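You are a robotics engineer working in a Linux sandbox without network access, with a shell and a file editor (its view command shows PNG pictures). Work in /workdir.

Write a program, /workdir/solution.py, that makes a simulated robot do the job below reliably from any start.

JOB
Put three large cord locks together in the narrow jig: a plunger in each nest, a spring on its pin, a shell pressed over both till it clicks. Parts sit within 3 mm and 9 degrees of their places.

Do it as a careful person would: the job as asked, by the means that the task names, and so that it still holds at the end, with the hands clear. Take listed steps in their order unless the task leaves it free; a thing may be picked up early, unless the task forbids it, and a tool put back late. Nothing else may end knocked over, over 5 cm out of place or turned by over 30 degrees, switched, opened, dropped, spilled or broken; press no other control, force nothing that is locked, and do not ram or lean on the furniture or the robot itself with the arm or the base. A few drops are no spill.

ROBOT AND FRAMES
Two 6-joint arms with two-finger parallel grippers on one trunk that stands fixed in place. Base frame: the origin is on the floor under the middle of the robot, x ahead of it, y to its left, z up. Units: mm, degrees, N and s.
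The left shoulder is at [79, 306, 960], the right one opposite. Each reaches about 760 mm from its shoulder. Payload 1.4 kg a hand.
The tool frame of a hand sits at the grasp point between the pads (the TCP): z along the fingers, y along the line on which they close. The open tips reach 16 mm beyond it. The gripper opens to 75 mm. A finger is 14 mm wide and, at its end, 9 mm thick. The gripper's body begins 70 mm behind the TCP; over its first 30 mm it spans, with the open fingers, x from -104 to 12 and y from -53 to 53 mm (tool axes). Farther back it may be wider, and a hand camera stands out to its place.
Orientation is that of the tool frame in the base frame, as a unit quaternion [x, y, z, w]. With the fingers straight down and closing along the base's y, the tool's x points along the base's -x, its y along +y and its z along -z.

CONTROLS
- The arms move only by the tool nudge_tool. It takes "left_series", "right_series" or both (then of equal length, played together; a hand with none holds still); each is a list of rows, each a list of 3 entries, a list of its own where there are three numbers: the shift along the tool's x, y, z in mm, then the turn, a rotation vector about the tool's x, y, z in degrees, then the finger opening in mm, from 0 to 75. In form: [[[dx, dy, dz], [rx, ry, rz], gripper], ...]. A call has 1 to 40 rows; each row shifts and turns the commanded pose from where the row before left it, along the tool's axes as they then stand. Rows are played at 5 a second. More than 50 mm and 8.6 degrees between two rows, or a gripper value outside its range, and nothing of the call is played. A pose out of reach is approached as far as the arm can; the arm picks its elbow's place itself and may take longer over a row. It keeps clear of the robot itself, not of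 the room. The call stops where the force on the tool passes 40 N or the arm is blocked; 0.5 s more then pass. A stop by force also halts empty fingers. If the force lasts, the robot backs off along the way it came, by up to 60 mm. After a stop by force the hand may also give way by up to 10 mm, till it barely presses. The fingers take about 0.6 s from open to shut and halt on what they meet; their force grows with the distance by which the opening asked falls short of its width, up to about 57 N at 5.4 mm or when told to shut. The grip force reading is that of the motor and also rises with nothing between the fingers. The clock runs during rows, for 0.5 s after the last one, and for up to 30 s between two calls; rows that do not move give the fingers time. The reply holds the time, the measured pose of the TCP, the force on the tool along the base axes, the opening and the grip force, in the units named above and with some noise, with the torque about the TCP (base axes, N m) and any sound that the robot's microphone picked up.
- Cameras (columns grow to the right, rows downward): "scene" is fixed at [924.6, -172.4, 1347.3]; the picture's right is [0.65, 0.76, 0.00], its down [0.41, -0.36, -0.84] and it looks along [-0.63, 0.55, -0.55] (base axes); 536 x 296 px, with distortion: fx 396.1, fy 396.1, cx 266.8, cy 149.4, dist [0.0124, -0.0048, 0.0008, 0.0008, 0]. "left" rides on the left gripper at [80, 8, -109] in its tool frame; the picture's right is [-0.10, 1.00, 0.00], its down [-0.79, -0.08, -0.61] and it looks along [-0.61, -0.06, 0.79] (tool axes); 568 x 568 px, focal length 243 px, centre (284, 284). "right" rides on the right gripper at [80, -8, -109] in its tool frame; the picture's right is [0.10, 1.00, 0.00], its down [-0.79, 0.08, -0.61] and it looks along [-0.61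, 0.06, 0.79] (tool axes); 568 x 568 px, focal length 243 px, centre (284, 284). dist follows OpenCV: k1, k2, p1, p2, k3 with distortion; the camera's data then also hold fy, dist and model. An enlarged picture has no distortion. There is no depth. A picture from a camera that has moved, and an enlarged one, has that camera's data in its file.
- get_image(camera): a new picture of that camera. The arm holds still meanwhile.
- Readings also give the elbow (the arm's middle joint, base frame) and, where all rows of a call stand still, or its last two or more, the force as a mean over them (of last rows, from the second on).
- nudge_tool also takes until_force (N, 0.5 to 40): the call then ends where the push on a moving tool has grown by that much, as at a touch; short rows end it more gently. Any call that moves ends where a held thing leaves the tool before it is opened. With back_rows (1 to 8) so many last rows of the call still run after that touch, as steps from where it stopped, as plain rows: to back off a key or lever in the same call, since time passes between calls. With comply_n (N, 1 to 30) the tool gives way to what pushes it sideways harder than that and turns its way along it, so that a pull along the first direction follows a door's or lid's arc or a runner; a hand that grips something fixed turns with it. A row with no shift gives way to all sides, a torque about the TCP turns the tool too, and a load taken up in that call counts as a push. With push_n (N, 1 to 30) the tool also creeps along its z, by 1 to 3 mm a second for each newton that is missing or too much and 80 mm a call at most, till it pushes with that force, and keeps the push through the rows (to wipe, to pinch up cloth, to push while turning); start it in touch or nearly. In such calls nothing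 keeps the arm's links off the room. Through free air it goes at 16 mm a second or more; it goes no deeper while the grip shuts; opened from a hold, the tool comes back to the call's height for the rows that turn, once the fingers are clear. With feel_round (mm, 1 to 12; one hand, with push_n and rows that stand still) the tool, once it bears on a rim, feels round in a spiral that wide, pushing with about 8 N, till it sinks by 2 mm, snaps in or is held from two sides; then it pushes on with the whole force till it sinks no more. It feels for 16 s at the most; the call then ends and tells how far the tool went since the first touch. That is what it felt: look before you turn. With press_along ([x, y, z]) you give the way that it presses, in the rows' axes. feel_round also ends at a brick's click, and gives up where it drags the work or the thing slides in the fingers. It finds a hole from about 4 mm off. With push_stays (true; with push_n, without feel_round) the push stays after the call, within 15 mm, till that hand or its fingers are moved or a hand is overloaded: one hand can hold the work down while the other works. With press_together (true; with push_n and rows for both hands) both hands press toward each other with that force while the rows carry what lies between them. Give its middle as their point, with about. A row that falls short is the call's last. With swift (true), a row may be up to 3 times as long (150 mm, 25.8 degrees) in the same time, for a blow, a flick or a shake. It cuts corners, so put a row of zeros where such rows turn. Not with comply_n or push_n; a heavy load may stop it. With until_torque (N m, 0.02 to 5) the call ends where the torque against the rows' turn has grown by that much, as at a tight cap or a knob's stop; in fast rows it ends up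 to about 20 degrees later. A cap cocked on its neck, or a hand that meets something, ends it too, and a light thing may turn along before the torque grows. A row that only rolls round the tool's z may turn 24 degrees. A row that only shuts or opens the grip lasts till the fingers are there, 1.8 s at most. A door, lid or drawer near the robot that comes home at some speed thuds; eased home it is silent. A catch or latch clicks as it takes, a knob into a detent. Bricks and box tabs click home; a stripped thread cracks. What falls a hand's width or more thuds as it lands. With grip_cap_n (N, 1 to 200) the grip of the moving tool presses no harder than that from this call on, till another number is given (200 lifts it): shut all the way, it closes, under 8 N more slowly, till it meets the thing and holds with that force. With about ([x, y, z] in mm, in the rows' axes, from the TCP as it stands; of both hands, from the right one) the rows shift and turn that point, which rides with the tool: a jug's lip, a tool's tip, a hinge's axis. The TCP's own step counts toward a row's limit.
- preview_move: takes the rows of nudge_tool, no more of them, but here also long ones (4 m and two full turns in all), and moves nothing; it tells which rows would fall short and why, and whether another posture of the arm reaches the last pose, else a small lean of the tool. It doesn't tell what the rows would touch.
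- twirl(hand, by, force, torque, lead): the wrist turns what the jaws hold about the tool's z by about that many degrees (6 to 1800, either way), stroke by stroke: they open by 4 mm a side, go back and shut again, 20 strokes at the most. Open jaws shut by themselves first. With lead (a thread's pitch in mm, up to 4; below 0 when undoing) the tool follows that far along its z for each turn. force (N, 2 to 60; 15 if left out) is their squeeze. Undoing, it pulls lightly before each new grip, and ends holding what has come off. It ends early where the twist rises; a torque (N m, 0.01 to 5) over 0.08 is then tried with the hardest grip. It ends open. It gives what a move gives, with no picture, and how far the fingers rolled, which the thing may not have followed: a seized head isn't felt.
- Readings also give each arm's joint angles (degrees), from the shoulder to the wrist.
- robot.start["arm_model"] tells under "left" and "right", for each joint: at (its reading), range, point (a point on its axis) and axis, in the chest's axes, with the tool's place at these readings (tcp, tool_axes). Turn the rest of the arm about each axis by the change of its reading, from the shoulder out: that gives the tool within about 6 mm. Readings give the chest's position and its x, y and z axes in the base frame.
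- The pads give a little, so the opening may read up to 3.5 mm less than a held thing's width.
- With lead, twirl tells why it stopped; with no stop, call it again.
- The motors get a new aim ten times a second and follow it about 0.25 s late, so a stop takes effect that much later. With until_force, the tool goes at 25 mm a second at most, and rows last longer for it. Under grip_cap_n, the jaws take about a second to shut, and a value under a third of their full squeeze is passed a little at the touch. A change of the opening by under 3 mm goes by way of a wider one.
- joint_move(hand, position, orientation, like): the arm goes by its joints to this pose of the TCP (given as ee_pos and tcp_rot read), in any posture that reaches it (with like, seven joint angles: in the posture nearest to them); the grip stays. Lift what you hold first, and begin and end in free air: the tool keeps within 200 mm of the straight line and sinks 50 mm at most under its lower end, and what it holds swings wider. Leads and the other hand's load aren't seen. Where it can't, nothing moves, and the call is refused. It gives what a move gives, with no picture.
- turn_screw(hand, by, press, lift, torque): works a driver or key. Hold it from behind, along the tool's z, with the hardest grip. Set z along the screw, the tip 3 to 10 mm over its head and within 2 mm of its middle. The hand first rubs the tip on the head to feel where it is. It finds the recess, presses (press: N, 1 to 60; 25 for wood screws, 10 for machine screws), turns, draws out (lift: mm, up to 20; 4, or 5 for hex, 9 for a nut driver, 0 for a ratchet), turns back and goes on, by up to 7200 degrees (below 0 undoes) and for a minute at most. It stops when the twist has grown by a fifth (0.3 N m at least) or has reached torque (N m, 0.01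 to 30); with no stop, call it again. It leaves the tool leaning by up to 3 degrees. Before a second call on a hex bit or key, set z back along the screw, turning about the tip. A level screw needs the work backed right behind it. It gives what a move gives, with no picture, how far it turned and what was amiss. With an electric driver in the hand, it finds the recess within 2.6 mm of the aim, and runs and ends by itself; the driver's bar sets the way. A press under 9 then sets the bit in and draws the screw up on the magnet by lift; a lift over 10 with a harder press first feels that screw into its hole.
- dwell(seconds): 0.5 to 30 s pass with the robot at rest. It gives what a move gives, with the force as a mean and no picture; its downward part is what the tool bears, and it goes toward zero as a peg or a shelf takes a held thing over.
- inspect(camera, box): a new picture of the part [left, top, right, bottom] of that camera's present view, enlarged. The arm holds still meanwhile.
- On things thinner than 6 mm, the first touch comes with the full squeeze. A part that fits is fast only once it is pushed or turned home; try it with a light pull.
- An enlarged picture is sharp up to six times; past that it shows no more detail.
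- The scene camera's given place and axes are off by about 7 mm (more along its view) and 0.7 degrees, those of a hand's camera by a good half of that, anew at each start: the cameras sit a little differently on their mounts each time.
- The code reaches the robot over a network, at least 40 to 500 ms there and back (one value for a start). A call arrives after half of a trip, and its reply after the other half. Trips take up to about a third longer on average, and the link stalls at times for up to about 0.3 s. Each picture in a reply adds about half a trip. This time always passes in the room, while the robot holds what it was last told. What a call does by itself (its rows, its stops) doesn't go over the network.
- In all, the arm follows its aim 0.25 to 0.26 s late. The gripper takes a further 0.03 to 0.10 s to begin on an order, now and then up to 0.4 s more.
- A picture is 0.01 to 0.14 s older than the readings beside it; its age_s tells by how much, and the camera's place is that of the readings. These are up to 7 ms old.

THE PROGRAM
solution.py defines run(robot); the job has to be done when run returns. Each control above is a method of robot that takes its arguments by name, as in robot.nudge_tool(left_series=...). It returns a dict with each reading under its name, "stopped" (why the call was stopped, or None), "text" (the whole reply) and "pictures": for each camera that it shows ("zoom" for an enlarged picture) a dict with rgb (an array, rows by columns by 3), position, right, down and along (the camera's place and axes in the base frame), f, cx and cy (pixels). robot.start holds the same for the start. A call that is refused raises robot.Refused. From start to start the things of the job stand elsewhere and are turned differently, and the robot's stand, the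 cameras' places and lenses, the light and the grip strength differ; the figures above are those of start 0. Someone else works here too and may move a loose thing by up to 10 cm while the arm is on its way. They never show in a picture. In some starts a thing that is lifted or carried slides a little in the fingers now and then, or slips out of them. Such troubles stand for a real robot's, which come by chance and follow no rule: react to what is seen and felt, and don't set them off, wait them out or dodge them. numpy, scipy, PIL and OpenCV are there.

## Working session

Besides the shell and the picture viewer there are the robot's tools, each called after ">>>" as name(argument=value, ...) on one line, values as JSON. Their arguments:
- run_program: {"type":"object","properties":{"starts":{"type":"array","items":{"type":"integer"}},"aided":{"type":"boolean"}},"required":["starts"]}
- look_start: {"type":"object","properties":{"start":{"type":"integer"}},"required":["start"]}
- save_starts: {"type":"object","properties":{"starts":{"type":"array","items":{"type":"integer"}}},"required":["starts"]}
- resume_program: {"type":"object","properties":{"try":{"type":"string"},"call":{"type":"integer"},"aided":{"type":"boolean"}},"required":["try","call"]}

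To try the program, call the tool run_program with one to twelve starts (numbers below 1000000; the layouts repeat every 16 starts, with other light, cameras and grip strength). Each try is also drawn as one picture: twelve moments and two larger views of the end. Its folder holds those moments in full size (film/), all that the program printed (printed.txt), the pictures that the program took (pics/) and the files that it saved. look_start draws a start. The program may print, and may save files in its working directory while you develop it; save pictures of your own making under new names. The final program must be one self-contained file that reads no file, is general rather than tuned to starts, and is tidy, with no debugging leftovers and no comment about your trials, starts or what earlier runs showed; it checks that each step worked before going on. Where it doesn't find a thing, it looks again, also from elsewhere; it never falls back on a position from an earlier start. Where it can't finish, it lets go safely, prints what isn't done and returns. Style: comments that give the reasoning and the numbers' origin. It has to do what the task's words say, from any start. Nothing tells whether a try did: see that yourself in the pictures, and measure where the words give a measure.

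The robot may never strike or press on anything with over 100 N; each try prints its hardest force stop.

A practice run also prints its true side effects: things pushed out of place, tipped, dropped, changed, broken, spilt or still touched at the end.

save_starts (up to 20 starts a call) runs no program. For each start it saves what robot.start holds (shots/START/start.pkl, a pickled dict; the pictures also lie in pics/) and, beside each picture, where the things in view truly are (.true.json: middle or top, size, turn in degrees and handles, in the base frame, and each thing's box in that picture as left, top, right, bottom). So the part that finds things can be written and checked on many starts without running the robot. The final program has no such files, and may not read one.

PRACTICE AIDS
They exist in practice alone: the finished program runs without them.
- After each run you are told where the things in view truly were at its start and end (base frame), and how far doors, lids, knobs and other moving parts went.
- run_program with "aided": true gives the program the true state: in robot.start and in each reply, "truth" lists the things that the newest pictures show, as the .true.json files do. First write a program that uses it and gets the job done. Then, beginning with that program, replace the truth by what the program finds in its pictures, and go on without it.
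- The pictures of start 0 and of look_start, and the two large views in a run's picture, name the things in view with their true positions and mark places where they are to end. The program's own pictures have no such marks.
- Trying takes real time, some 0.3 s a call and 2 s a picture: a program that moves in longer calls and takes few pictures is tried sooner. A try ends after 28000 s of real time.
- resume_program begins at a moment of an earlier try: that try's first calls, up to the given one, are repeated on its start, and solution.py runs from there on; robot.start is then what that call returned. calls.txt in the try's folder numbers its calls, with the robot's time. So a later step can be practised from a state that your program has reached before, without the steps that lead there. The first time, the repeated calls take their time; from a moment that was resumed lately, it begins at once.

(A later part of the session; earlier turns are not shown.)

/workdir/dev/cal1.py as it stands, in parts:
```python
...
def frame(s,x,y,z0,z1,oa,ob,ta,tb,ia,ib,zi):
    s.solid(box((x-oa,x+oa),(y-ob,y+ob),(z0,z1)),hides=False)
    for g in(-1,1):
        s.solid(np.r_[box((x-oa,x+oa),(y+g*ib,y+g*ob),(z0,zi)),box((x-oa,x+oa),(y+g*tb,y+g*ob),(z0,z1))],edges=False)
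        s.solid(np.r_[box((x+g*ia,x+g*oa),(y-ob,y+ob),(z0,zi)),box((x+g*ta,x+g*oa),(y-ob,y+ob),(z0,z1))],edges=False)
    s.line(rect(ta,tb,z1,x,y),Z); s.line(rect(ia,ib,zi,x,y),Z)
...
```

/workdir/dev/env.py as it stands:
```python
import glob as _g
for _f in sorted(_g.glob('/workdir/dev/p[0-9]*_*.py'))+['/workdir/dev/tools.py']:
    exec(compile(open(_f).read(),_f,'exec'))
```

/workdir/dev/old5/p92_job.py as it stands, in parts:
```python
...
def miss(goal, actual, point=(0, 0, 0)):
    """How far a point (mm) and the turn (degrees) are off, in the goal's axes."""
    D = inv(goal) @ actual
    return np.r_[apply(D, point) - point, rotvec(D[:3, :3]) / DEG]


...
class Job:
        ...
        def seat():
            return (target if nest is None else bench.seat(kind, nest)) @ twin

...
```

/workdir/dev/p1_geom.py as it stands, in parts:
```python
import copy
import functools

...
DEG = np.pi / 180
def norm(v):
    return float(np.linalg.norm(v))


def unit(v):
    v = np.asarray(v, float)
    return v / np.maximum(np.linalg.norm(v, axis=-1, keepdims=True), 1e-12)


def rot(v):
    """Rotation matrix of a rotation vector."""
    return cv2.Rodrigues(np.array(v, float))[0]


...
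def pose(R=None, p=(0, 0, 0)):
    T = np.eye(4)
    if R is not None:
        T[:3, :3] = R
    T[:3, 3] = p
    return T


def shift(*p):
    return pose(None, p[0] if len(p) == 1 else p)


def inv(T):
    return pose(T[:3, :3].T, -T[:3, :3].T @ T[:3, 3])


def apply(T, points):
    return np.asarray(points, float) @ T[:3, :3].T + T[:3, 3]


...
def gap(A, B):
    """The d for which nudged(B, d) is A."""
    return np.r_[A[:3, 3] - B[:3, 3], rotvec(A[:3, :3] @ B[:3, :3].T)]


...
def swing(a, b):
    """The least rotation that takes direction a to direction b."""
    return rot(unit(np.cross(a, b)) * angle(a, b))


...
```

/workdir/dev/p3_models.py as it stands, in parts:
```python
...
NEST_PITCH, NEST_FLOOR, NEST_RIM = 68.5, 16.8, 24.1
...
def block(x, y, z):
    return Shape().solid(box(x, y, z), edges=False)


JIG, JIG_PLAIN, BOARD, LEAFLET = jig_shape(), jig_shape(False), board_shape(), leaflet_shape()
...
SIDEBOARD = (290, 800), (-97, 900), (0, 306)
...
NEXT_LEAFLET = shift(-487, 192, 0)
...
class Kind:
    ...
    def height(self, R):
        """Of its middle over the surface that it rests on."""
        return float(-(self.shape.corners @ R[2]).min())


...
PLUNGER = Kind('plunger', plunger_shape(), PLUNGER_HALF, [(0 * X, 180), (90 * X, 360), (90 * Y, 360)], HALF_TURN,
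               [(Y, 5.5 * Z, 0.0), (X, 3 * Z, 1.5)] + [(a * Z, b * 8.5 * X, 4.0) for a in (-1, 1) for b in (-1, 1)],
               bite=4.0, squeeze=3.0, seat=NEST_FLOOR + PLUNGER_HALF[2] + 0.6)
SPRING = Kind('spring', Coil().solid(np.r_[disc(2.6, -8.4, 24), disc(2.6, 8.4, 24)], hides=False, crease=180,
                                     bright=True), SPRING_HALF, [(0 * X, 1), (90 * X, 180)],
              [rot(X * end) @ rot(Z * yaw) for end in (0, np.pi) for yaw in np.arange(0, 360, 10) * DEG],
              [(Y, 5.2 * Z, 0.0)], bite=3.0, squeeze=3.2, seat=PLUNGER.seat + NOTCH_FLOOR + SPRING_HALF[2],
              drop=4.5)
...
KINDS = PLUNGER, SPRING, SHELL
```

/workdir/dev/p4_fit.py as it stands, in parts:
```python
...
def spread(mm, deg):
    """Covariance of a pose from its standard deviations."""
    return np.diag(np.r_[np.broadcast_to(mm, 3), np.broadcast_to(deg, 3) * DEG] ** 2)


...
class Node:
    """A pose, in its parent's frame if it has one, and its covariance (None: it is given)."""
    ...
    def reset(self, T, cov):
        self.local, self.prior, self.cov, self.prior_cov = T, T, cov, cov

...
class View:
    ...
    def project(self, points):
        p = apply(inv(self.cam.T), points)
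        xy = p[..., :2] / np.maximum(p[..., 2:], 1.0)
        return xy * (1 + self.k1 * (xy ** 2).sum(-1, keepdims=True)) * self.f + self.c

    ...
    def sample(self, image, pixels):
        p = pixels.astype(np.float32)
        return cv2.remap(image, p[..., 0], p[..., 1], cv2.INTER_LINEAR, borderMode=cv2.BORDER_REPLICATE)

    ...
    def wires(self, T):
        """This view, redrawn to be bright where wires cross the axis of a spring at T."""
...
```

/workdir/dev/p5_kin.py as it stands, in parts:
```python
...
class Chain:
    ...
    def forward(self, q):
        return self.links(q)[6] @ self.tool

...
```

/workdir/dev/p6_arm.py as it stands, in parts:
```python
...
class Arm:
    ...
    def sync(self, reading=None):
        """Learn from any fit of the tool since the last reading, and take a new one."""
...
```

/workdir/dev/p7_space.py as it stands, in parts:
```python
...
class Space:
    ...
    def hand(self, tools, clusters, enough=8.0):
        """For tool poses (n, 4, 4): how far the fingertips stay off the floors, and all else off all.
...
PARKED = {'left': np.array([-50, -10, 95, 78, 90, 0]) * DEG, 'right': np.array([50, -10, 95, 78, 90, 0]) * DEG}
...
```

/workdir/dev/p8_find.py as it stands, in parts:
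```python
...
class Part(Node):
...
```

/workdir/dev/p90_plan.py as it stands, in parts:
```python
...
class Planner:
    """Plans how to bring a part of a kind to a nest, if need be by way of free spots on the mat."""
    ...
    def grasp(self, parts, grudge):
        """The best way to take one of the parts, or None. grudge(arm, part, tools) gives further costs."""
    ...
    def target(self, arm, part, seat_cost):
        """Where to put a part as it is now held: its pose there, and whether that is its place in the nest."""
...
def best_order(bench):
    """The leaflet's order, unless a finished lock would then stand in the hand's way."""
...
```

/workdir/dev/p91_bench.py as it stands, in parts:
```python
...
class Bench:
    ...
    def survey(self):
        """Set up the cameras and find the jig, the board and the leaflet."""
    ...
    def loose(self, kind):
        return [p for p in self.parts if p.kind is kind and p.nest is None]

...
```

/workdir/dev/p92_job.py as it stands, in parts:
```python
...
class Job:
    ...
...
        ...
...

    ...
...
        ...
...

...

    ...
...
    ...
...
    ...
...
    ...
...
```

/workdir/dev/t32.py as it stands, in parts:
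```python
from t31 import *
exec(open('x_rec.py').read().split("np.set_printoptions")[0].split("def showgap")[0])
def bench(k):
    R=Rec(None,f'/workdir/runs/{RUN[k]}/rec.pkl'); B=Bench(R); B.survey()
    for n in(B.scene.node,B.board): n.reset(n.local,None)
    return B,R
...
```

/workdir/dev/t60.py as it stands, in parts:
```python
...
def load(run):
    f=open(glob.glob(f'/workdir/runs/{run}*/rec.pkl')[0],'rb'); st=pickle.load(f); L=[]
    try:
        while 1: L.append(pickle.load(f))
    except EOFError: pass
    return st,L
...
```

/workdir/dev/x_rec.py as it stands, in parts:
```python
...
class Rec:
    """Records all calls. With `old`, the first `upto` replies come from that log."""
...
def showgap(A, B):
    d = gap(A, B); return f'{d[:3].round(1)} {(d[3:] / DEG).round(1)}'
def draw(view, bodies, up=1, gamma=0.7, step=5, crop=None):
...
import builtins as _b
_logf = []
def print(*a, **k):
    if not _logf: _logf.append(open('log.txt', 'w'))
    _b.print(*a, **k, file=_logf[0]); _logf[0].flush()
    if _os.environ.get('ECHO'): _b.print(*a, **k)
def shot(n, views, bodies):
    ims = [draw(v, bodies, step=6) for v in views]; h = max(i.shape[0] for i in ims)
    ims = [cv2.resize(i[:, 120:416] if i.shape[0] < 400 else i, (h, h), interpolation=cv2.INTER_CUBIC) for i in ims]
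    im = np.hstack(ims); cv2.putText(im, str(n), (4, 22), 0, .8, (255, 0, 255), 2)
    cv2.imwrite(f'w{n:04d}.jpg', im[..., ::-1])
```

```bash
                & (outside(leaflet_prism(self.leaflet.T, 8), points * [1, 1, 0] + TABLE * Z) > 0))

    def space(self, without=(), nest=None, extra=()):
        """The obstacles. Fingertips may come as close to the parts in `nest` as to the jig."""
        J, B = self.jig.T, self.board.T
        parts = [p for p in self.parts if p not in without and p.parent is None] + list(extra)
        floors = [prism(J, *MAT, (0, 0)), prism(B, (-110, 110), (-64, 64), (0, BOARD_TOP)),
                  prism(J, (-105, 105), (-26, 26), (0, NEST_FLOOR)), prism(J, (-128, 128), (-12, 12), (0, 6))]
        floors += [prism(J, (x - 19.7, x + 19.7), (-7.2, 7.2), (0, NEST_RIM)) for x in NEST_PITCH * np.arange(-1, 2)]
        floors += [prism_round(p) for p in parts if nest is not None and p.nest == nest]
        others = [prism_round(p) for p in parts if nest is None or p.nest != nest]
        others += [prism(B, *holder) for holder in BOARD_HOLDERS]
        # What was not measured closely gets a margin.
        others += [leaflet_prism(self.leaflet.T, 12), leaflet_prism(J @ NEXT_LEAFLET, 12), prism(J, *SIDEBOARD, 15),
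                   prism(J, *NEXT_PLACE, 5), prism(np.eye(4), *CROSS_BAR, 10)]
        return Space(floors, others)

    def spots(self, step, inset):
        return apply(self.jig.T, grid(*[np.arange(low + inset, high - inset, step) for low, high in WORK], [1.0]))

    def free_spots(self):
        """A dozen places on the mat, well apart, where a part can be set down in the scene camera's sight."""
        spots = self.spots(15, 50)
        room = self.space().gaps(spots)[:, 1:].min(1)
        seen = self.scene.whole.inside(self.scene.whole.project(spots), 12) & ~hidden(
            spots, self.scene.node.T[:3, 3], [self.jig, self.board, *self.furniture])
        merit = np.minimum(room, 90) - 30 * ~seen - 0.05 * np.linalg.norm(spots - self.jig.T[:3, 3], axis=1)
        spots, merit = spots[room > 33], merit[room > 33]
        return [spots[k] - Z for k in peaks(spots, merit, 70, 12)]

    # --- Getting about ------------------------------------------------------
    def park(self, but=None):
        for arm in self.arms:
            if arm is not but and np.abs(arm.q - PARKED[arm.hand]).max() > 5 * DEG:
                self.drive(arm, PARKED[arm.hand])

    def travel(self, arm, q):
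        """Go to joint readings, with the other arm out of the way."""
        self.park(but=arm)
        self.drive(arm, q)

    def drive(self, arm, q):
        # A part may stand anywhere unseen: on the board it is 37 mm high.
        space = Space([], [*self.space().planes, prism(self.jig.T, *MAT, (0, 33))])
        path = route(arm, q, space, next((p for p in self.parts if p.parent is arm.tool), None))
        if path is None:
            raise Mishap(f'no clear way was found for the {arm.hand} arm')
        arm.follow(path)
        if norm(gap(arm.chain.forward(q), arm.read)[:3]) > 20:
            raise Mishap(f'the {arm.hand} arm did not get there')

    def vantage(self, target, arms, merit):
        """Bring a hand's camera to where it looks down on a point past its fingers. merit(eye) rates a place."""
        options, space = [], self.space()
        for arm in arms:
            toward = heading(arm.chain.points[0] - target)
            views = grid([230, 290, 370, 470, 580], [28, 40, 52], [-70, -45, -20, 0, 20, 45, 70])
            tools = []
            for far, slant, side in views:
                R = rot(Z * (toward + side * DEG)) @ rot(Y * slant * DEG)
                tool = R @ rot(X * np.pi) @ rot(Y * 12 * DEG)
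                tools.append(pose(tool, target + far * R[:, 2] - tool @ arm.given_mount[:3, 3]))
            q, room = arm.chain.inverse(np.array(tools))
            clear = np.minimum(space.hand(np.array(tools), hand_balls(60), 40).min(0), space.links(arm.chain, q))
            for k in np.nonzero((room > 6 * DEG) & (q[:, 2] > 40 * DEG) & (clear > 35))[0]:
                eye = apply(tools[k], arm.given_mount[:3, 3])
                # A place that this arm has looked from before has less to add.
                used = sum(np.abs(q[k] - before).max() < 8 * DEG for before in arm.lookouts)
                options.append((merit(eye) - views[k] @ [1 / 300, 0, 0] - abs(views[k, 2]) / 400 - 0.3 * used
                                - 0.2 * (not arm.error.places), arm, q[k]))
        if not options:
            raise Mishap('no place was found to look from')
        _, arm, q = max(options, key=lambda o: o[0])
        arm.lookouts.append(q)
        self.travel(arm, q)
        self.fix(arm)
        return arm

    def fix(self, arm):
        """Find the hand's true pose from a whole picture of the jig and the board."""
        view = arm.look()
        restore = remember([arm.tool])
        # Before the first fix the readings may be 6 degrees off, later under 2.
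        support = register(view, arm.tool, [self.jig, self.board], 2 if arm.error.places else 7, self.parts,
                           1 if arm.error.places else 3)
        if support < 0.72:
            restore()
        arm.sync()
        return support

    def introduce(self, arm):
        """An arm does no fine work before its readings have been checked against the jig."""
        for x in (0, 80, -80):
            if not arm.error.places:
                self.vantage(apply(self.jig.T, [x, -70, 0]), [arm], lambda eye: 0.0)
        if not arm.error.places:
            raise Mishap(f'the {arm.hand} hand did not find the jig')

    # --- Taking stock -------------------------------------------------------
    def complete(self):
        return all(sum(p.kind is kind and p.doubt < 5 for p in self.parts) >= len(NESTS) for kind in KINDS)

    def note(self, view):
        """Forget the loose parts that a view shows to be gone, and add those that are new in it."""
        for part in [p for p in self.parts if p.parent is None and (p.nest is None or p.kind is not SPRING)]:
            trial = Part(part.kind, part.T, spread(1, 2))
            others = [t for t in self.things if t is not part]
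            fit([(view.frozen(), trial)], others, (3, 2, 1), 3.0)
            share = judge(view, trial, others)[0]
            if share is not None and share < 0.55:
                if part.nest is None:
                    self.parts.remove(part)
                elif not self.seated(SHELL, part.nest) or part.kind is SHELL:
                    self.unsure.add(part.nest)
        for part in find_parts(view, self.allowed, self.levels, self.parts, [self.jig, self.board]):
            part.doubt += 5 * sum(g.kind is part.kind and norm(g.T[:3, 3] - part.T[:3, 3]) < 6 for g in self.ghosts)
            nests = self.nests_near(part.T[:3, 3], 2)
            self.unsure |= nests
            self.parts += [] if nests else [part]
        for kind in KINDS:
            ranked = sorted((p for p in self.parts if p.kind is kind), key=lambda p: p.doubt)
            self.parts = [p for p in self.parts if p not in ranked[len(NESTS):] or p.doubt < 1.5]

    def review(self, looks):
        """Find the loose parts with the scene camera and then, while some are missing, with the hands."""
        self.park()
        self.track()
        spots = self.spots(10, 0)
        spots = spots[self.allowed(spots)]
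        spots[:, 2] = [self.levels(s, 0)[0] + 4 for s in spots]

        def shown(view):
            return view.inside(view.project(spots)) & ~view.blocked(spots, self.things)

        seen = shown(self.scene.whole)
        self.note(self.scene.scan(np.r_[spots[seen], spots[seen] + 30 * Z], 3.0))
        self.stale = False
        # A spring is easily missed against the jig and the board, and most parts lie near them.
        nearness = np.exp(-(np.linalg.norm(spots - apply(self.jig.T, [0, -60, 0]), axis=1) / 220) ** 2)
        chance = nearness * np.where(seen, 0.04 + 0.2 * (self.space().gaps(spots)[:, 1:3].min(1) < 20), 1)
        close = np.linalg.norm(spots[:, None] - spots[None, ::3], axis=2) < 100
        for _ in range(looks):
            if self.complete() or self.unsure:
                return
            k = (chance @ close).argmax()
            near = close[:, k]
            arm = self.vantage(spots[::3][k], self.arms, lambda eye: 3 * np.average(
                ~hidden(spots[near], eye, [*self.things, self.leaflet]), weights=chance[near]))
            if arm.error.places:
                whole = arm.camera.whole
                view = arm.camera.scan(spots[near & whole.inside(whole.project(spots))], 3.2)
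                self.note(view)
                chance[shown(view)] *= 0.15
                chance[near] *= 0.4
            self.introduce(arm)

    def examine(self, nest, arm=None):
        """See what a nest holds, and whether that sits right: from where an arm is, or from a good place."""
        middle = self.jig.T @ [(nest - 1) * NEST_PITCH, 0, SPRING.seat, 1]
        middle, before = middle[:3], {kind: self.seated(kind, nest) for kind in KINDS}
        others = [t for t in self.things if t not in before.values()]
        if arm is None:
            # Heights show best from low down and across the jig.
            arm = self.vantage(middle, self.arms, lambda eye: abs(unit(eye - middle) @ self.jig.T[:3, 1])
                               - 3 * hidden(middle[None], eye, [*others, self.leaflet])[0])
        own, scene = views = arm.look(middle, 45), self.scene.look(middle, 40)
        sights = [(own, self.jig, 2), (scene, arm.body, 2)]
        if not observe(sights, self.things)[0]:
            raise Mishap(f'nest {nest + 1} was not seen clearly')
        found = []
        for kind in (SHELL, PLUNGER):
            seat = self.jig.T @ shift((nest - 1) * NEST_PITCH, 0, kind.seat)
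            share, T = seek_in_plane(views, kind, shift(0, 0, 4) @ seat, seat, 8, 24, others)
            if share > 0.66:
                found.append(Part(kind, T, spread(1, 2)))
                observe(sights + [(view, found[0], 0) for view in views], others)
                off = miss(seat, found[0].T)
                found[0].clicked = bool(before[kind] and before[kind].clicked)
                # Till it has clicked, the spring holds the shell 1.5 mm higher.
                found[0].home = off[2] < (0.75 if kind is SHELL and not found[0].clicked else 1.4) and norm(off[3:]) < 6
                break
        if found and found[0].kind is SHELL:
            # It hides the other two, which were checked as it came down.
            found += [before[k] for k in (PLUNGER, SPRING) if before[k]]
        elif found and found[0].home and spring_shows(own, found[0], others):
            found.append(Part(SPRING, found[0].T @ shift(0, 0, SPRING.seat - PLUNGER.seat), None))
            found[1].home = True
        for part in found:
            part.nest = nest
        self.parts = others[2:] + found
        self.unsure.discard(nest)
        self.stale |= any(part and not self.seated(kind, nest) for kind, part in before.items())
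E
cat > p92_job.py <<'E'


# ----------------------------------------------------------------------------
# Taking and placing.
# ----------------------------------------------------------------------------
# Where a part pauses on its way down: mm over its place, and how far its lower end may be off there
# (x, y, z in mm, then degrees). Just before it enters, the limits are about half of what the chamfers
# take up. Once it is in, only its height counts. No step is long enough to press hard if it is blocked.
ANY = np.inf
STAGES = {
    PLUNGER: [(10.0, (1.0, 0.7, 1.3, 2.0, 2.5, 2.0)), (1.0, (2.5, 2.5, 3.0, 8, 8, 8))],
    SPRING: [(12.3, (0.7, 0.7, 1.5, 4.0, 5.0, ANY)), (SPRING.drop, (2.0, 2.0, 2.0, 12, 12, ANY))],
    SHELL: [(27.4, (2.0, 0.6, 1.3, 2.0, 3.0, 2.0)), (18.4, (1.0, 0.6, 1.3, 2.0, 2.5, 1.5)),
            (11.5, (ANY, ANY, 2.0, ANY, ANY, ANY)), (4.0, (ANY, ANY, 3.0, ANY, ANY, ANY))],
}
# A shell clicks at 4 to 8 N.
PUSHES = 10, 16, 22


def lowest(T, shape):
    return apply(T, shape.corners)[:, 2].min()


def highest(T, shape):
    return apply(T, shape.corners)[:, 2].max()


class Job:
    def __init__(self, robot):
        self.bench = Bench(robot)
        self.order = [(kind, nest) for nest in NESTS for kind in KINDS]
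        self.setbacks = dict.fromkeys(NESTS, 0)
        self.nest = self.planner = None       # of the present step
        self.arm = self.held = None           # the arm at work, and the part in its hand
        self.offers = 0                       # how often that part has been brought to its nest
        self.failed = []                      # grasps that came to nothing: the arm and the tool's pose

    # --- Guiding the hand by eye --------------------------------------------
    def watch(self, bodies, shaken=False):
        """Look with the hand's camera and the scene camera, and fit the hand and these bodies anew.

        Returns the hand's view. `shaken` allows for a carry since the last look.
        """
        bench, arm, held = self.bench, self.arm, self.held
        if held and arm.empty:
            raise Mishap(f'the {held.kind.name} is no longer in the hand')
        middle = np.mean([apply(arm.tool.T, FINGER_TIP * Z)] + [b.T[:3, 3] for b in bodies], 0)
        own, scene = arm.look(middle, 45), bench.scene.look(middle, 40)
        for body in bodies:
            if body is held:
                # It may slide and turn between the pads, but hardly any other way.
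                body.loosen(np.array([0.4, 0.03, 0.4]) * (1 + shaken), np.array([0.1, 1.5, 0.1]) * (1 + shaken))
            else:
                body.loosen([0.15, 0.15, 0.03], [0.3, 0.3, 0.01 if body.kind is SPRING else 0.5])
        seek = 2 + 2 * shaken
        sights = [(own, bench.jig, seek), (scene, arm.body, seek)]
        if not bench.nests_near(middle, 10):
            sights.insert(1, (own, bench.board, seek))
        sights += [(view, body, seek) for body in bodies for view in (scene, own)]
        seen = dict(zip(sights, observe(sights, bench.things)))
        if held and (seen[own, held, seek] or 0) < 0.7:
            share, T = seek_in_plane([own, scene], held.kind, held.T, arm.tool.T, 10, 48,
                                     [t for t in bench.things if t is not held])
            if share > max(seen[own, held, seek] or 0, 0.6):
                held.reset(inv(arm.tool.T) @ T, spread([1, 0.3, 1], [1, 3, 1]))
                seen = dict(zip(sights, observe([(view, body, 0) for view, body, _ in sights], bench.things)))
        for body in bodies:
            results = [seen[view, body, seek] for view in (scene, own)]
            if not any(results) and (body is held or results != [None, None]):
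                bench.unsure |= {body.nest} - {None}
                raise Mishap(f'the {body.kind.name} is not where it should be')
        return own

    def approach(self, goal, error, stages, look):
        """Come down in stages to goal(height), looking and correcting at each till error(height) is small."""
        stage, again = 0, [0] * len(stages)
        while stage < len(stages):
            height, limits = stages[stage]
            self.arm.descend(goal(height), touch=stage > 0)
            look(stage)
            # The joints' slack is of the order of the limits, so these widen a little with each try.
            off = error(height) / limits / (1 + 0.1 * again[stage] * (stage < len(stages) - 1))
            if np.abs(off).max() < 1:
                stage += 1
                continue
            again[stage] += 1
            if again[stage] > 7:
                raise Mishap('the hand did not get to its place')
            if stage and self.held and off[2] > 1:
                stage -= 1

    def hover(self, tool, least):
        """Travel to at least so high over a pose, and as high as it takes to be 8 mm clear of all."""
        bench, arm = self.bench, self.arm
        tools = np.array([shift(0, 0, least + more) @ tool for more in range(0, 50, 5)])
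        clear = bench.space().hand(tools, hand_balls(round(arm.opening))).min(0)
        goal = tools[np.where(arm.chain.inverse(tools)[1] > 2 * DEG, clear, -99).argmax()]
        way = gap(goal, arm.tool.T)
        if norm(way[:3]) > 8 or norm(way[3:]) > 8 * DEG:
            bench.travel(arm, arm.joints(goal))
            bench.fix(arm)

    # --- Taking ---------------------------------------------------------------
    def grudge(self, arm, part, tools):
        """Further costs for grasps: where one has failed, other parts and other grasps go first."""
        costs = np.zeros(len(tools))
        for other, T in self.failed:
            if norm(apply(T, FINGER_TIP * Z) - part.T[:3, 3]) < 25:
                costs += 1 + 3 * (other is arm) * ((tools[:, :3, :3] * T[:3, :3]).sum((1, 2)) > 1 + 2 * np.cos(20 * DEG))
        return costs

    def confirm(self, part):
        """Identify a loose part anew, from close by and from two sides."""
        bench, arm = self.bench, self.arm
        bench.track()
        own, scene = views = arm.look(part.T[:3, 3], 55), bench.scene.look(part.T[:3, 3], 40)
        bench.parts.remove(part)
        observe([(own, bench.jig, 2), (own, bench.board, 2), (scene, arm.body, 3)], [*bench.things, part])
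        arm.sync()
        found = identify(views, own.project(part.T[:3, 3]), [SPRING] if part.kind is SPRING else [PLUNGER, SHELL],
                         bench.levels, bench.things)
        if found is None:
            bench.ghosts.append(part)
            bench.stale = True
            raise Mishap(f'the {part.kind.name} does not lie where it was seen')
        bench.parts.append(found)
        observe([(view, found, 0) for view in views], bench.things)
        return found

    def reach_for(self, grasp):
        """Bring the open hand over a part. Returns how far the fingertips are to go below its top."""
        part, self.arm = grasp.part, grasp.arm
        self.bench.introduce(self.arm)
        tool = part.T @ grasp.grip
        space = self.bench.space(without=[part], nest=part.nest)
        for play in (6.0, 4.5, grasp.play):
            self.arm.opening = min(grasp.span + 2 * play, 75)
            if (space.hand(tool[None], hand_balls(grasp.span, play))[:, 0]
                    >= np.minimum(space.hand(tool[None], hand_balls(grasp.span, grasp.play))[:, 0], 4) - 0.01).all():
                break
        depth = highest(part.T, part.shape) - lowest(tool, finger_shape(self.arm.opening)) + 1.5
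        self.hover(tool, depth + 20)
        return depth

    def fetch(self, kind, nest):
        """Take up a part for this step: a loose one, or the one that does not sit right in the nest."""
        bench, part = self.bench, self.bench.seated(kind, nest)
        if not part and not any(p.doubt < 5 for p in bench.loose(kind)):
            bench.review(8)
            if bench.unsure:
                return
        parts = [part] if part else bench.loose(kind)
        if not parts:
            raise Mishap(f'no {kind.name} was found')
        self.planner = Planner(bench, kind, nest)
        grasp = self.planner.grasp(parts, self.grudge)
        if grasp is None:
            bench.stale = True
            raise Mishap(f'no way was found to take a {kind.name}')
        try:
            self.reach_for(grasp)
            if not part:
                part = self.confirm(grasp.part)
                plan = self.planner.grasp([part], self.grudge) if part.kind is kind and not bench.stale else None
                if plan is None or plan.cost > grasp.cost + 2 + 8 * (len(parts) == 1):
                    return
                grasp = plan
            self.take(grasp)
        except Mishap:
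            self.failed.append((grasp.arm, grasp.part.T @ grasp.grip))
            bench.unsure |= {grasp.part.nest} - {None}
            raise

    def take(self, grasp):
        arm, part, kind = grasp.arm, grasp.part, grasp.part.kind
        depth = self.reach_for(grasp)

        def goal(height):
            return shift(0, 0, height) @ part.T @ grasp.grip

        # The pads have 10 mm to catch the part with; a spring is only 5 wide.
        slack, play = 1.0 if kind is SPRING else 1.5, (arm.opening - grasp.span) / 2
        self.approach(goal, lambda height: miss(goal(height), arm.tool.T, 12 * Z),
                      [(depth + 2, (2.5, max(play - 2, 0.8), 2.5, 4, 5, 4)), (0, (slack, 1.3, slack, 3, 4, 3))],
                      lambda stage: self.watch([part]))
        before = inv(arm.tool.T) @ part.T
        arm.grip(grasp.width - kind.squeeze)
        if arm.empty or arm.width > (grasp.span if grasp.rough else grasp.width) + 1.5:
            raise Mishap(f'the grip is not as wide as the {kind.name}')
        # The pads centre the part and square it up.
        if arm.width < grasp.width + 1.5:
            across = before[:3, :3] @ grasp.axis
            before = pose(swing(across, Y * np.sign(across[1])) @ before[:3, :3], before[:3, 3])
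        before[1, 3] = 0
        part.parent, self.held, self.offers = arm.tool, part, 0
        part.reset(before, spread([1.0, 0.2, 1.0], [1.0, 3.0, 1.0]) * (9 if grasp.rough else 1))
        if kind is SHELL and part.nest is not None and (
                part.clicked or miss(self.bench.seat(kind, part.nest), part.T)[2] < 4):
            self.press()
        else:
            part.nest, part.home = None, False
            arm.rise(depth + 12)
            self.watch([part], True)

    # --- Placing --------------------------------------------------------------
    def deliver(self):
        """Put the held part in its nest. If that cannot be done with this hold, set it down for another."""
        wanted = (self.held.kind, self.nest) in self.next_steps() and self.nest not in self.bench.unsure
        self.offers += 1
        if self.offers > 6:
            self.put_away()
            return
        target, final = self.planner.target(self.arm, self.held, 0 if wanted and self.offers <= 3 else np.inf)
        if final:
            self.insert(target)
        else:
            self.set_down(target)

    def lower(self, place, stages, below=()):
        """Carry the held part to place(), a pose in level axes, and bring it down there in stages."""
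        bench, part, hold = self.bench, self.held, self.held.local

        def goal(height):
            return shift(0, 0, height) @ place() @ inv(part.local)

        def error(height):
            T = shift(0, 0, height) @ place()
            level = pose(bench.jig.T[:3, :3], T[:3, 3])
            return miss(level, part.T @ inv(T) @ level, -part.kind.height(T[:3, :3]) * Z)

        def look(stage):
            view = self.watch([*below, part], stage is None)
            slip = miss(hold, part.local)
            if norm(slip[:3]) > 3 or norm(slip[3:]) > 7:
                raise Mishap(f'the {part.kind.name} has slid in the fingers')
            if part.kind is SHELL and below and not stage:
                if spring_shows(view, below[0], [t for t in bench.things if t is not below[0]]) is False:
                    bench.unsure.add(self.nest)
                    raise Mishap('the spring is not on its pin')

        self.hover(goal(0), stages[0][0] + 14)
        look(None)
        self.approach(goal, error, stages, look)

    def insert(self, target):
        bench, part, kind, nest = self.bench, self.held, self.held.kind, self.nest
        twin = inv(bench.seat(kind, nest)) @ target
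        self.lower(lambda: bench.seat(kind, nest) @ twin, STAGES[kind],
                   [] if kind is PLUNGER else [bench.seated(PLUNGER, nest)])
        part.nest = nest
        if kind is SHELL:
            self.press()
        else:
            self.let_go()
            bench.examine(nest, self.arm)

    def press(self):
        """Push the held shell down, harder step by step till it clicks, and let go."""
        arm, shell = self.arm, self.held
        arm.sounds.clear()
        arm.grip(0)
        arm.sink(max(miss(self.bench.seat(SHELL, shell.nest), shell.T)[2] - 1.5, 0))
        push = 0
        for harder in PUSHES:
            if not shell.clicked and arm.load < PUSHES[-1] or not push:
                arm.bear_down(push, harder)
                push = harder
                shell.clicked |= any(word in sound for sound in arm.sounds for word in ('snap', 'click'))
        arm.bear_down(push, 0)
        self.let_go()
        self.bench.examine(shell.nest, arm)

    def set_down(self, target):
        part = self.held
        self.lower(lambda: target, [(5.0, (8, 8, 2.0, 3, 3, ANY))])
        self.arm.sink(lowest(part.T, part.shape) - TABLE - 0.3)
        self.let_go()
        self.confirm(part)

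    def put_away(self):
        """Set down by touch what the hand holds, as it is, on the nearest free spot."""
        bench, arm = self.bench, self.arm
        base, tip = arm.chain.points[0], apply(arm.tool.T, FINGER_TIP * Z)
        tools = []
        for spot in bench.free_spots():
            turn = screw(Z, tip, heading(spot - base) - heading(tip - base))
            tools.append(shift(spot + 6 * Z - tip) @ turn @ arm.tool.T)
        tools = np.array(tools)
        costs = tool_costs(arm, tools, round(arm.width + 1), bench.space(), bench.scene.node.T[:3, 3], 1.0)
        self.hover(tools[costs.argmin()], 40)
        while arm.load < TOUCH and lowest(arm.tool.T, finger_shape(arm.width)) > TABLE + 4:
            arm.sink(2.5)
        self.let_go()
        bench.stale = True

    def let_go(self):
        arm, part = self.arm, self.held
        T = part.T
        self.bench.unsure |= {part.nest} - {None}
        part.parent = self.held = None
        part.reset(T, spread(1, 3))
        arm.grip(arm.width + 9)
        arm.rise(highest(T, part.shape) - lowest(arm.tool.T, finger_shape(arm.width)) + 14)

    # --- The whole job --------------------------------------------------------
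    def recover(self):
        """Get the hand into free air after a mishap, and find out whether it still holds its part."""
        bench, arm, part = self.bench, self.arm, self.held
        if arm is None:
            return
        if part and part.nest is not None:
            self.let_go()
        elif not part and not arm.empty:
            arm.grip(arm.width + 6)
        arm.rise(max(TABLE + 60 - lowest(arm.tool.T, finger_shape(arm.width)), 0) + 15 * (part is not None))
        if self.held and arm.empty:
            bench.parts.remove(part)
            bench.unsure |= bench.nests_near(part.T[:3, 3], 30)
            bench.stale, self.held = True, None
        elif self.held:
            self.offers += 1
            if self.offers <= 6:
                bench.fix(arm)
                self.watch([part], True)

    def undone(self):
        return [step for step in self.order if not (self.bench.seated(*step) and self.bench.seated(*step).home)]

    def next_steps(self):
        """The first open step of each nest, in order. A nest that keeps giving trouble waits, then is given up."""
        firsts = {}
        for kind, nest in self.undone():
            firsts.setdefault(nest, (kind, nest))
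        return sorted((step for step in firsts.values() if self.setbacks[step[1]] < 20),
                      key=lambda step: self.setbacks[step[1]] // 5)

    def advance(self):
        """Do the next thing that is due. Returns False if there is none."""
        bench = self.bench
        if self.held:
            self.deliver()
        elif bench.unsure:
            bench.examine(min(bench.unsure))
        elif bench.stale:
            bench.review(4)
        elif self.next_steps():
            kind, self.nest = self.next_steps()[0]
            self.fetch(kind, self.nest)
        else:
            return False
        return True

    def work(self):
        bench = self.bench
        bench.survey()
        self.order = best_order(bench)
        troubled = checked = False
        for _ in range(200):
            try:
                if troubled:
                    self.recover()
                troubled = False
                if not self.advance():
                    if checked:
                        return
                    bench.stale = checked = True
            except Exception as trouble:
                print('Setback:', trouble)
                troubled = True
                if self.nest is not None:
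                    self.setbacks[self.nest] += 1

    def finish(self):
        """Leave both hands empty and out of the way, and tell what is not done."""
        for step in (self.recover, lambda: self.held and self.put_away(), self.bench.park):
            try:
                step()
            except Exception as trouble:
                print('While clearing away:', trouble)
        for kind, nest in self.undone():
            print(f'Not done: the {kind.name} of nest {nest + 1}.')
        if not self.undone():
            print('All three cord locks are put together.')


def run(robot):
    job = Job(robot)
    try:
        job.work()
    except Mishap as trouble:
        print('Giving up:', trouble)
    job.finish()
E
python - <<'E'
def sub(f,a,b):
    s=open(f).read(); assert s.count(a)==1,(f,a,s.count(a)); open(f,'w').write(s.replace(a,b))
f='/workdir/dev/p6_arm.py'
sub(f,"        self.sounds = []\n","        self.sounds, self.lookouts = [], []\n")
sub(f,'''    def bear_down(''','''    def sink(self, depth):
        """Straight down, slowly, maybe onto something."""
        self.follow(self.line(self.rest, self.chain.inverse(shift(0, 0, -depth) @ self.chain.forward(self.rest))[0], 2),
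                    True)

    def bear_down(''')
sub(f,'''    def grip(self''','''    @property
    def empty(self):
        """Fingers that hold something stay at least 2 mm wider than they are asked to."""
        return self.width < self.opening + 0.8

    def grip(self''')
sub('/workdir/dev/p8_find.py',"return wires[:3].mean() - wires[3:].mean() > 0.3","return bool(wires[:3].mean() - wires[3:].mean() > 0.3)")
E
```

```text
(no output)
```

```bash
cd /workdir/dev; python - <<'E'
def sub(f,a,b):
    s=open(f).read(); assert s.count(a)==1,(f,a,s.count(a)); open(f,'w').write(s.replace(a,b))
f='p92_job.py'
sub(f,"""            off = error(height) / limits / (1 + 0.1 * again[stage] * (stage < len(stages) - 1))
            if np.abs(off).max() < 1:
""","""            if np.abs(error(height) / limits).max() < 1 + 0.1 * min(again[stage], 5):
""")
sub(f,"""            if stage and self.held and off[2] > 1:
                stage -= 1
""","""            if stage and self.arm.tool.T[2, 3] - goal(height)[2, 3] > 2:
                stage -= 1                    # it has come to rest on something
""")
sub(f,"""        try:
            self.reach_for(grasp)
""","""        attempt = grasp.arm, grasp.part.T @ grasp.grip
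        try:
            self.reach_for(grasp)
""")
sub(f,"self.failed.append((grasp.arm, grasp.part.T @ grasp.grip))","self.failed.append(attempt)")
sub(f,"self.setbacks = dict.fromkeys(NESTS, 0)","self.setbacks = collections.Counter()    # by nest")
sub(f,"""        if self.held:
            self.deliver()
""","""        if bench.leaflet is None:
            if self.setbacks[None] >= 3:
                return False
            bench.survey()
            self.order = best_order(bench)
        elif self.held:
            self.deliver()
""")
s=open(f).read()
a=s.index('    def work(self):'); b=s.index('    def finish(self):')
s=s[:a]+'''    def work(self):
        troubled = checked = False
        for _ in range(200):
            try:
                if troubled:
                    self.recover()
                troubled = False
                if not self.advance():
                    if checked:
                        return
                    self.bench.stale = checked = True
            except Exception as trouble:
                print('Setback:', trouble)
                troubled = True
                self.setbacks[self.nest] += 1
                if sum(self.setbacks.values()) > 60:
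                    return

'''+s[b:]
s=s[:s.index('def run(robot):')]+'''def run(robot):
    job = Job(robot)
    job.work()
    job.finish()
'''
open(f,'w').write(s)
sub('p1_geom.py',"import copy\n","import collections\nimport copy\n")
sub('x_rec.py',"""    _b.print(*a, **k, file=_logf[0]); _logf[0].flush()
""","""    _b.print(*a, **k, file=_logf[0]); _logf[0].flush()
    if a and str(a[0]).startswith(('Setback', 'While', 'Not done', 'All three')):
        import sys; e = sys.exc_info()[1]
        if e is not None and not isinstance(e, Mishap): _b.print(_tb.format_exc(), file=_logf[0]); _b.print('BUG', _tb.format_exc()[-400:])
        _b.print(f'[{_R[0].n}]', *a)
""")
sub('x_rec.py',"_logf = []\n","_logf = []; _R = [None]\n")
E
cat > x_exp.py <<'E'
def _wrap(owner, name, before=None, after=None):
    g = owner if isinstance(owner, dict) else None
    f = g[name] if g else getattr(owner, name)
    def w(*a, **k):
        ctx = before(*a, **k) if before else None
        t0 = _time.process_time(); r = f(*a, **k)
        if after: after(r, ctx, _time.process_time() - t0, *a, **k)
        return r
    if g: g[name] = w
    else: setattr(owner, name, w)
_J = [None]
def _nm(b):
    B = _J[0].bench
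    return b.kind.name[:2] if isinstance(b, Part) else 'jig' if b is B.jig else 'brd' if b is B.board else 'fng'
def _jig(T):
    return apply(inv(_J[0].bench.jig.T), T[:3, 3]).round(1)
def _part(p):
    return f'{p.kind.name} {_jig(p.T)} up {p.T[2, :3].round(1)} doubt {p.doubt:.1f} nest {p.nest} home {p.home}'
def _obs(r, ctx, t, sights, others=(), **k):
    bodies = list(dict.fromkeys(b for _, b, _ in sights)); views = list(dict.fromkeys(v for v, _, _ in sights))
    arm = _J[0].arm
    print('    obs', _R[0].n, ' '.join(_nm(b) + ('o' if v.size[1] > 400 else 's') + ('-' if x is None else f'{x * 100:.0f}') for (v, b, _), x in zip(sights, r)),
          *[f'| {_nm(b)} {showgap(b.local, b.prior)}' for b in bodies if isinstance(b, Part) and (norm(gap(b.local, b.prior)[:3]) > 0.8 or norm(gap(b.local, b.prior)[3:]) > 2 * DEG)],
          *[f'| tool {showgap(a.tool.T, a.tool.prior)}' for a in _J[0].bench.arms if norm(gap(a.tool.T, a.tool.prior)[:3]) > 1.5])
    shot(_R[0].n, sorted(views, key=lambda v: -v.size[1]), bodies)
_wrap(globals(), 'observe', after=_obs)
_wrap(globals(), 'seek_in_plane', after=lambda r, c, t, views, kind, T, frame, *a: print('    seek', kind.name, round(r[0], 2), miss(pose(frame[:3, :3], T[:3, 3]), r[1] @ inv(T) @ pose(frame[:3, :3], T[:3, 3])).round(1), f'cpu {t:.1f}'))
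def _spr(r, c, t, view, plunger, others):
    side = unit(np.cross(plunger.T[:3, 2], plunger.T[:3, 3] - view.cam.T[:3, 3])); axis = apply(plunger.T, np.linspace(15.45, 19.64, 9)[:, None] * Z)
    w = view.sample(view.wires(plunger.T).tone[..., 0], view.project(axis + np.array([-1.5, 0, 1.5, -7, -6, 6, 7])[:, None, None] * side)).mean(1) / 100
    print('    spring?', r, w.round(2))
_wrap(globals(), 'spring_shows', after=_spr)
_wrap(globals(), 'best_order', after=lambda r, c, t, b: print('order', [k.name[:2] + str(n) for k, n in r], f'cpu {t:.0f}'))
_wrap(Bench, 'fix', after=lambda r, c, t, s, arm: print('   fix', _R[0].n, arm.hand, round(r, 2)))
_wrap(Bench, 'survey', after=lambda r, c, t, s: print('survey', _R[0].n, s.jig.T[:3, 3].round(), 'board', _jig(s.board.T), 'leaflet', _jig(s.leaflet.T), f'cpu {t:.0f}'))
_wrap(Bench, 'track', lambda s: (s.board.T, s.leaflet.T), lambda r, c, t, s: [print('   MOVED', n, showgap(b.T, T)) for n, b, T in zip(('board', 'leaflet'), (s.board, s.leaflet), c) if not np.allclose(b.T, T)])
def _note(r, old, t, s, view):
    print('  note', _R[0].n, f'cpu {t:.0f}', 'unsure', s.unsure)
    for p in old:
        if p not in s.parts: print('   gone', _part(p))
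    for p in s.parts:
        if p not in old: print('   found', _part(p))
    cv2.imwrite(f'n{_R[0].n:04d}.jpg', draw(view, s.things)[..., ::-1])
_wrap(Bench, 'note', lambda s, v: list(s.parts), _note)
_wrap(Bench, 'review', lambda s, n: print(f'review t={_R[0].t:.0f}'))
_wrap(Bench, 'examine', after=lambda r, c, t, s, nest, arm=None: print('  examine', _R[0].n, nest, [(p.kind.name, p.home, p.clicked, str(miss(s.jig.T @ shift((nest - 1) * NEST_PITCH, 0, p.kind.seat), p.T)[:3].round(1))) for p in s.parts if p.nest == nest]))
def _gr(g, c, t, s, parts, grudge):
    if g is None: return print('  NO GRASP', s.last.min())
    T = g.part.T @ g.grip
    print(f'  grasp {g.arm.hand} cost {g.cost:.1f} (seat {s.last.min():.1f}) {_jig(g.part.T)} axis {g.axis.round(1)} tilt {np.arccos(-T[2, 2]) / DEG:.0f} rough {g.rough} cpu {t:.0f}')
_wrap(Planner, 'grasp', after=_gr)
_wrap(Planner, 'target', after=lambda r, c, t, s, arm, part, sc: print(f'  target t={_R[0].t:.0f} final {r[1]} {_jig(r[0])} up {r[0][2, :3].round(1)} tilt {np.arccos(-(r[0] @ inv(part.local))[2, 2]) / DEG:.0f} cpu {t:.0f}'))
_wrap(Job, 'fetch', lambda s, kind, nest: print(f'FETCH {kind.name} {nest} t={_R[0].t:.0f} call {_R[0].n}'))
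_wrap(Job, 'confirm', after=lambda r, c, t, s, part: print('  confirm', _R[0].n, _part(r), 'moved', gap(r.T, part.T)[:3].round(1)))
_wrap(Job, 'put_away', lambda s: print('  PUT AWAY'))
_wrap(Arm, 'grip', after=lambda r, c, t, s, o: print('   grip', _R[0].n, round(o, 1), s.width, s.sounds[-1] if s.sounds[-1] != 'None' else ''))
_wrap(Arm, 'bear_down', after=lambda r, c, t, s, a, b: print('   bear', _R[0].n, b, s.force, s.sounds[-1]))
_wrap(Arm, 'sink', after=lambda r, c, t, s, d: print('   sink', _R[0].n, round(d, 1), s.force, s.sounds[-1]))
_ap = Job.approach
def _approach(s, goal, error, stages, look):
    def err(h):
        e = error(h); print(f'   at {h:.1f} miss', e.round(1), 'F', s.arm.force, s.arm.sounds[-1] if s.arm.sounds[-1] != 'None' else ''); return e
    return _ap(s, goal, err, stages, look)
Job.approach = _approach
def begin(robot, old=None):
    _R[0] = Rec(robot, old); _J[0] = Job(_R[0]); return _J[0]
E
cat > e20.py <<'E'
def run(robot, old=None):
    job = begin(robot, old); job.work(); job.finish()
    print('END', _R[0].n, _R[0].t); _b.print('calls', _R[0].n, 'time', _R[0].t, 'setbacks', dict(job.setbacks))
E
cat > t36.py <<'E'
from env import *
import time
BN=pickle.load(open('bench.pkl','rb')); TR=pickle.load(open('truth.pkl','rb'))
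WORLDS=pickle.load(open('worlds.pkl','rb'))
class Fake:
    def __init__(s,st): s.start=st
def world(k):
    st,Jt=WORLDS[k]; b=BN[k]; job=Job(Fake(st)); B=job.bench; J=b['jig']; C=J@inv(Jt)
    B.scene.node.reset(b['cam'],None); B.jig=Node(J,JIG); B.board=Node(b['board'],BOARD); B.leaflet=Node(b['leaflet'],LEAFLET)
    f=[Node(J,block(*SIDEBOARD)),Node(J@NEXT_LEAFLET,LEAFLET),B.leaflet]; B.blockers+=f; B.furniture+=f
    for a in B.arms: a.sync(a.chain.forward(PARKED[a.hand]))
    for t in TR[k]:
        kind=[x for x in KINDS if x.name in t['name']][0]; Rz=rot(Z*t['yaw']*DEG); c=np.array(t['centre'])
        rest=np.eye(3) if t['tilt']<20 else rot(Y*np.pi/2) if kind is PLUNGER and c[2]>754 else rot(X*np.pi/2)
        if t['tilt']>20 and kind is SPRING: Rz=rot(Z*(t['yaw']+90)*DEG)
        c[2]=(749 if t['foot_top_z'][0]>745 else 740)+kind.height(rest); B.parts.append(Part(kind,C@pose(Rz@rest,c),spread(1,1)))
    return job
def tilt(T): return np.arccos(-T[2,2])/DEG
def play(job):
    B=job.bench; t0=time.time(); order=best_order(B); print(''.join(k.name[1]+str(n) for k,n in order),f'[{time.time()-t0:.0f}s]',end=' ')
    for kind,nest in order:
        for _ in range(5):
            t0=time.time(); P=Planner(B,kind,nest); g=P.grasp(B.loose(kind),job.grudge)
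            if g is None:
                print('NO PLAN',kind.name,nest,'last',P.last.min().round(1),end=' | '); p=B.loose(kind)[0]; p.reset(B.seat(kind,nest),None); p.nest=nest; break
            p,arm=g.part,g.arm; tool=p.T@g.grip; hold=inv(g.grip)
            if g.rough:
                across=hold[:3,:3]@g.axis; hold=pose(swing(across,Y*np.sign(across[1]))@hold[:3,:3],hold[:3,3]*[1,0,1])
            p.parent=arm.tool; p.reset(hold,None); arm.width=g.width
            try: T,final=P.target(arm,p,0)
            except Mishap as e: print('NO TARGET',end=' | '); T,final=B.seat(kind,nest),True
            print(f'{kind.name[:2]}{nest}{"" if final else "*"}{"R" if g.rough else ""}:{arm.hand[0]}{"xyz"[np.abs(g.axis).argmax()]} {tilt(tool):.0f}/{tilt(T@inv(hold)):.0f} c{g.cost:.0f}'+(f' [{time.time()-t0:.0f}s]' if time.time()-t0>5 else ''),end=' | ')
            p.parent=None; p.reset(T,spread(1,1))
            if final: p.nest=nest; break
        else: print('LOOP',end=' | ')
    print(flush=True)
if __name__=='__main__':
  for k in map(int,sys.argv[1:]):
    print(k,end=': '); play(world(k))
E
cat t31.py | head -20; grep -n "def lr\|def jig_true" -A6 t*.py | head -30
```

```text
from env import *
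RUN={k:('011' if k in(1,7) else '013' if k>13 else '012')+f'_start{k}' for k in range(16)}
def lr(k):
    f=open(f'/workdir/runs/{RUN[k]}/rec.pkl','rb'); st=pickle.load(f); L=[]
    try:
        while True: L.append(pickle.load(f))
    except EOFError: pass
    return st,L
if __name__=='__main__':
  TR={}; ims=[]; sp=[]
  for k in range(16):
    st,L=lr(k); seen={}
    for n,kw,r in L[10:]:
        for t in r.get('truth',[]):
            if 'large lock' in t['name']: seen[(t['name'],tuple(t['centre']))]=t
    TR[k]=list(seen.values()); print(k,len(seen))
    zs=[View(r['pictures']['zoom']) for n,kw,r in L[-len(seen):] if n=='inspect']
    for t in TR[k]:
        if t['tilt']>20 or 'spring' in t['name']:
            v=min(zs,key=lambda v:norm(v.project(np.array(t['centre']))-v.size/2)); c=v.project(np.array(t['centre'])); r=75 if t['tilt']>20 else 50
t31.py:3:def lr(k):
t31.py-4-    f=open(f'/workdir/runs/{RUN[k]}/rec.pkl','rb'); st=pickle.load(f); L=[]
t31.py-5-    try:
t31.py-6-        while True: L.append(pickle.load(f))
t31.py-7-    except EOFError: pass
t31.py-8-    return st,L
t31.py-9-if __name__=='__main__':
--
tools.py:95:def jig_true(k): x,y,a=JT[k%16]; return pose(rot(Z*a*DEG),[x,y,740])
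tools.py-96-def shot(k): return pickle.load(open(f'/workdir/shots/{k}/start.pkl','rb'))
tools.py-97-def truth(k):
tools.py-98-    out={}
tools.py-99-    for c in('scene','left','right'):
tools.py-100-        for t in json.load(open(f'/workdir/shots/{k}/pics/000_{c}.true.json'))['things']: out[(t['name'],tuple(t.get('centre',t.get('top',()))))]=t
tools.py-101-    return list(out.values())
```

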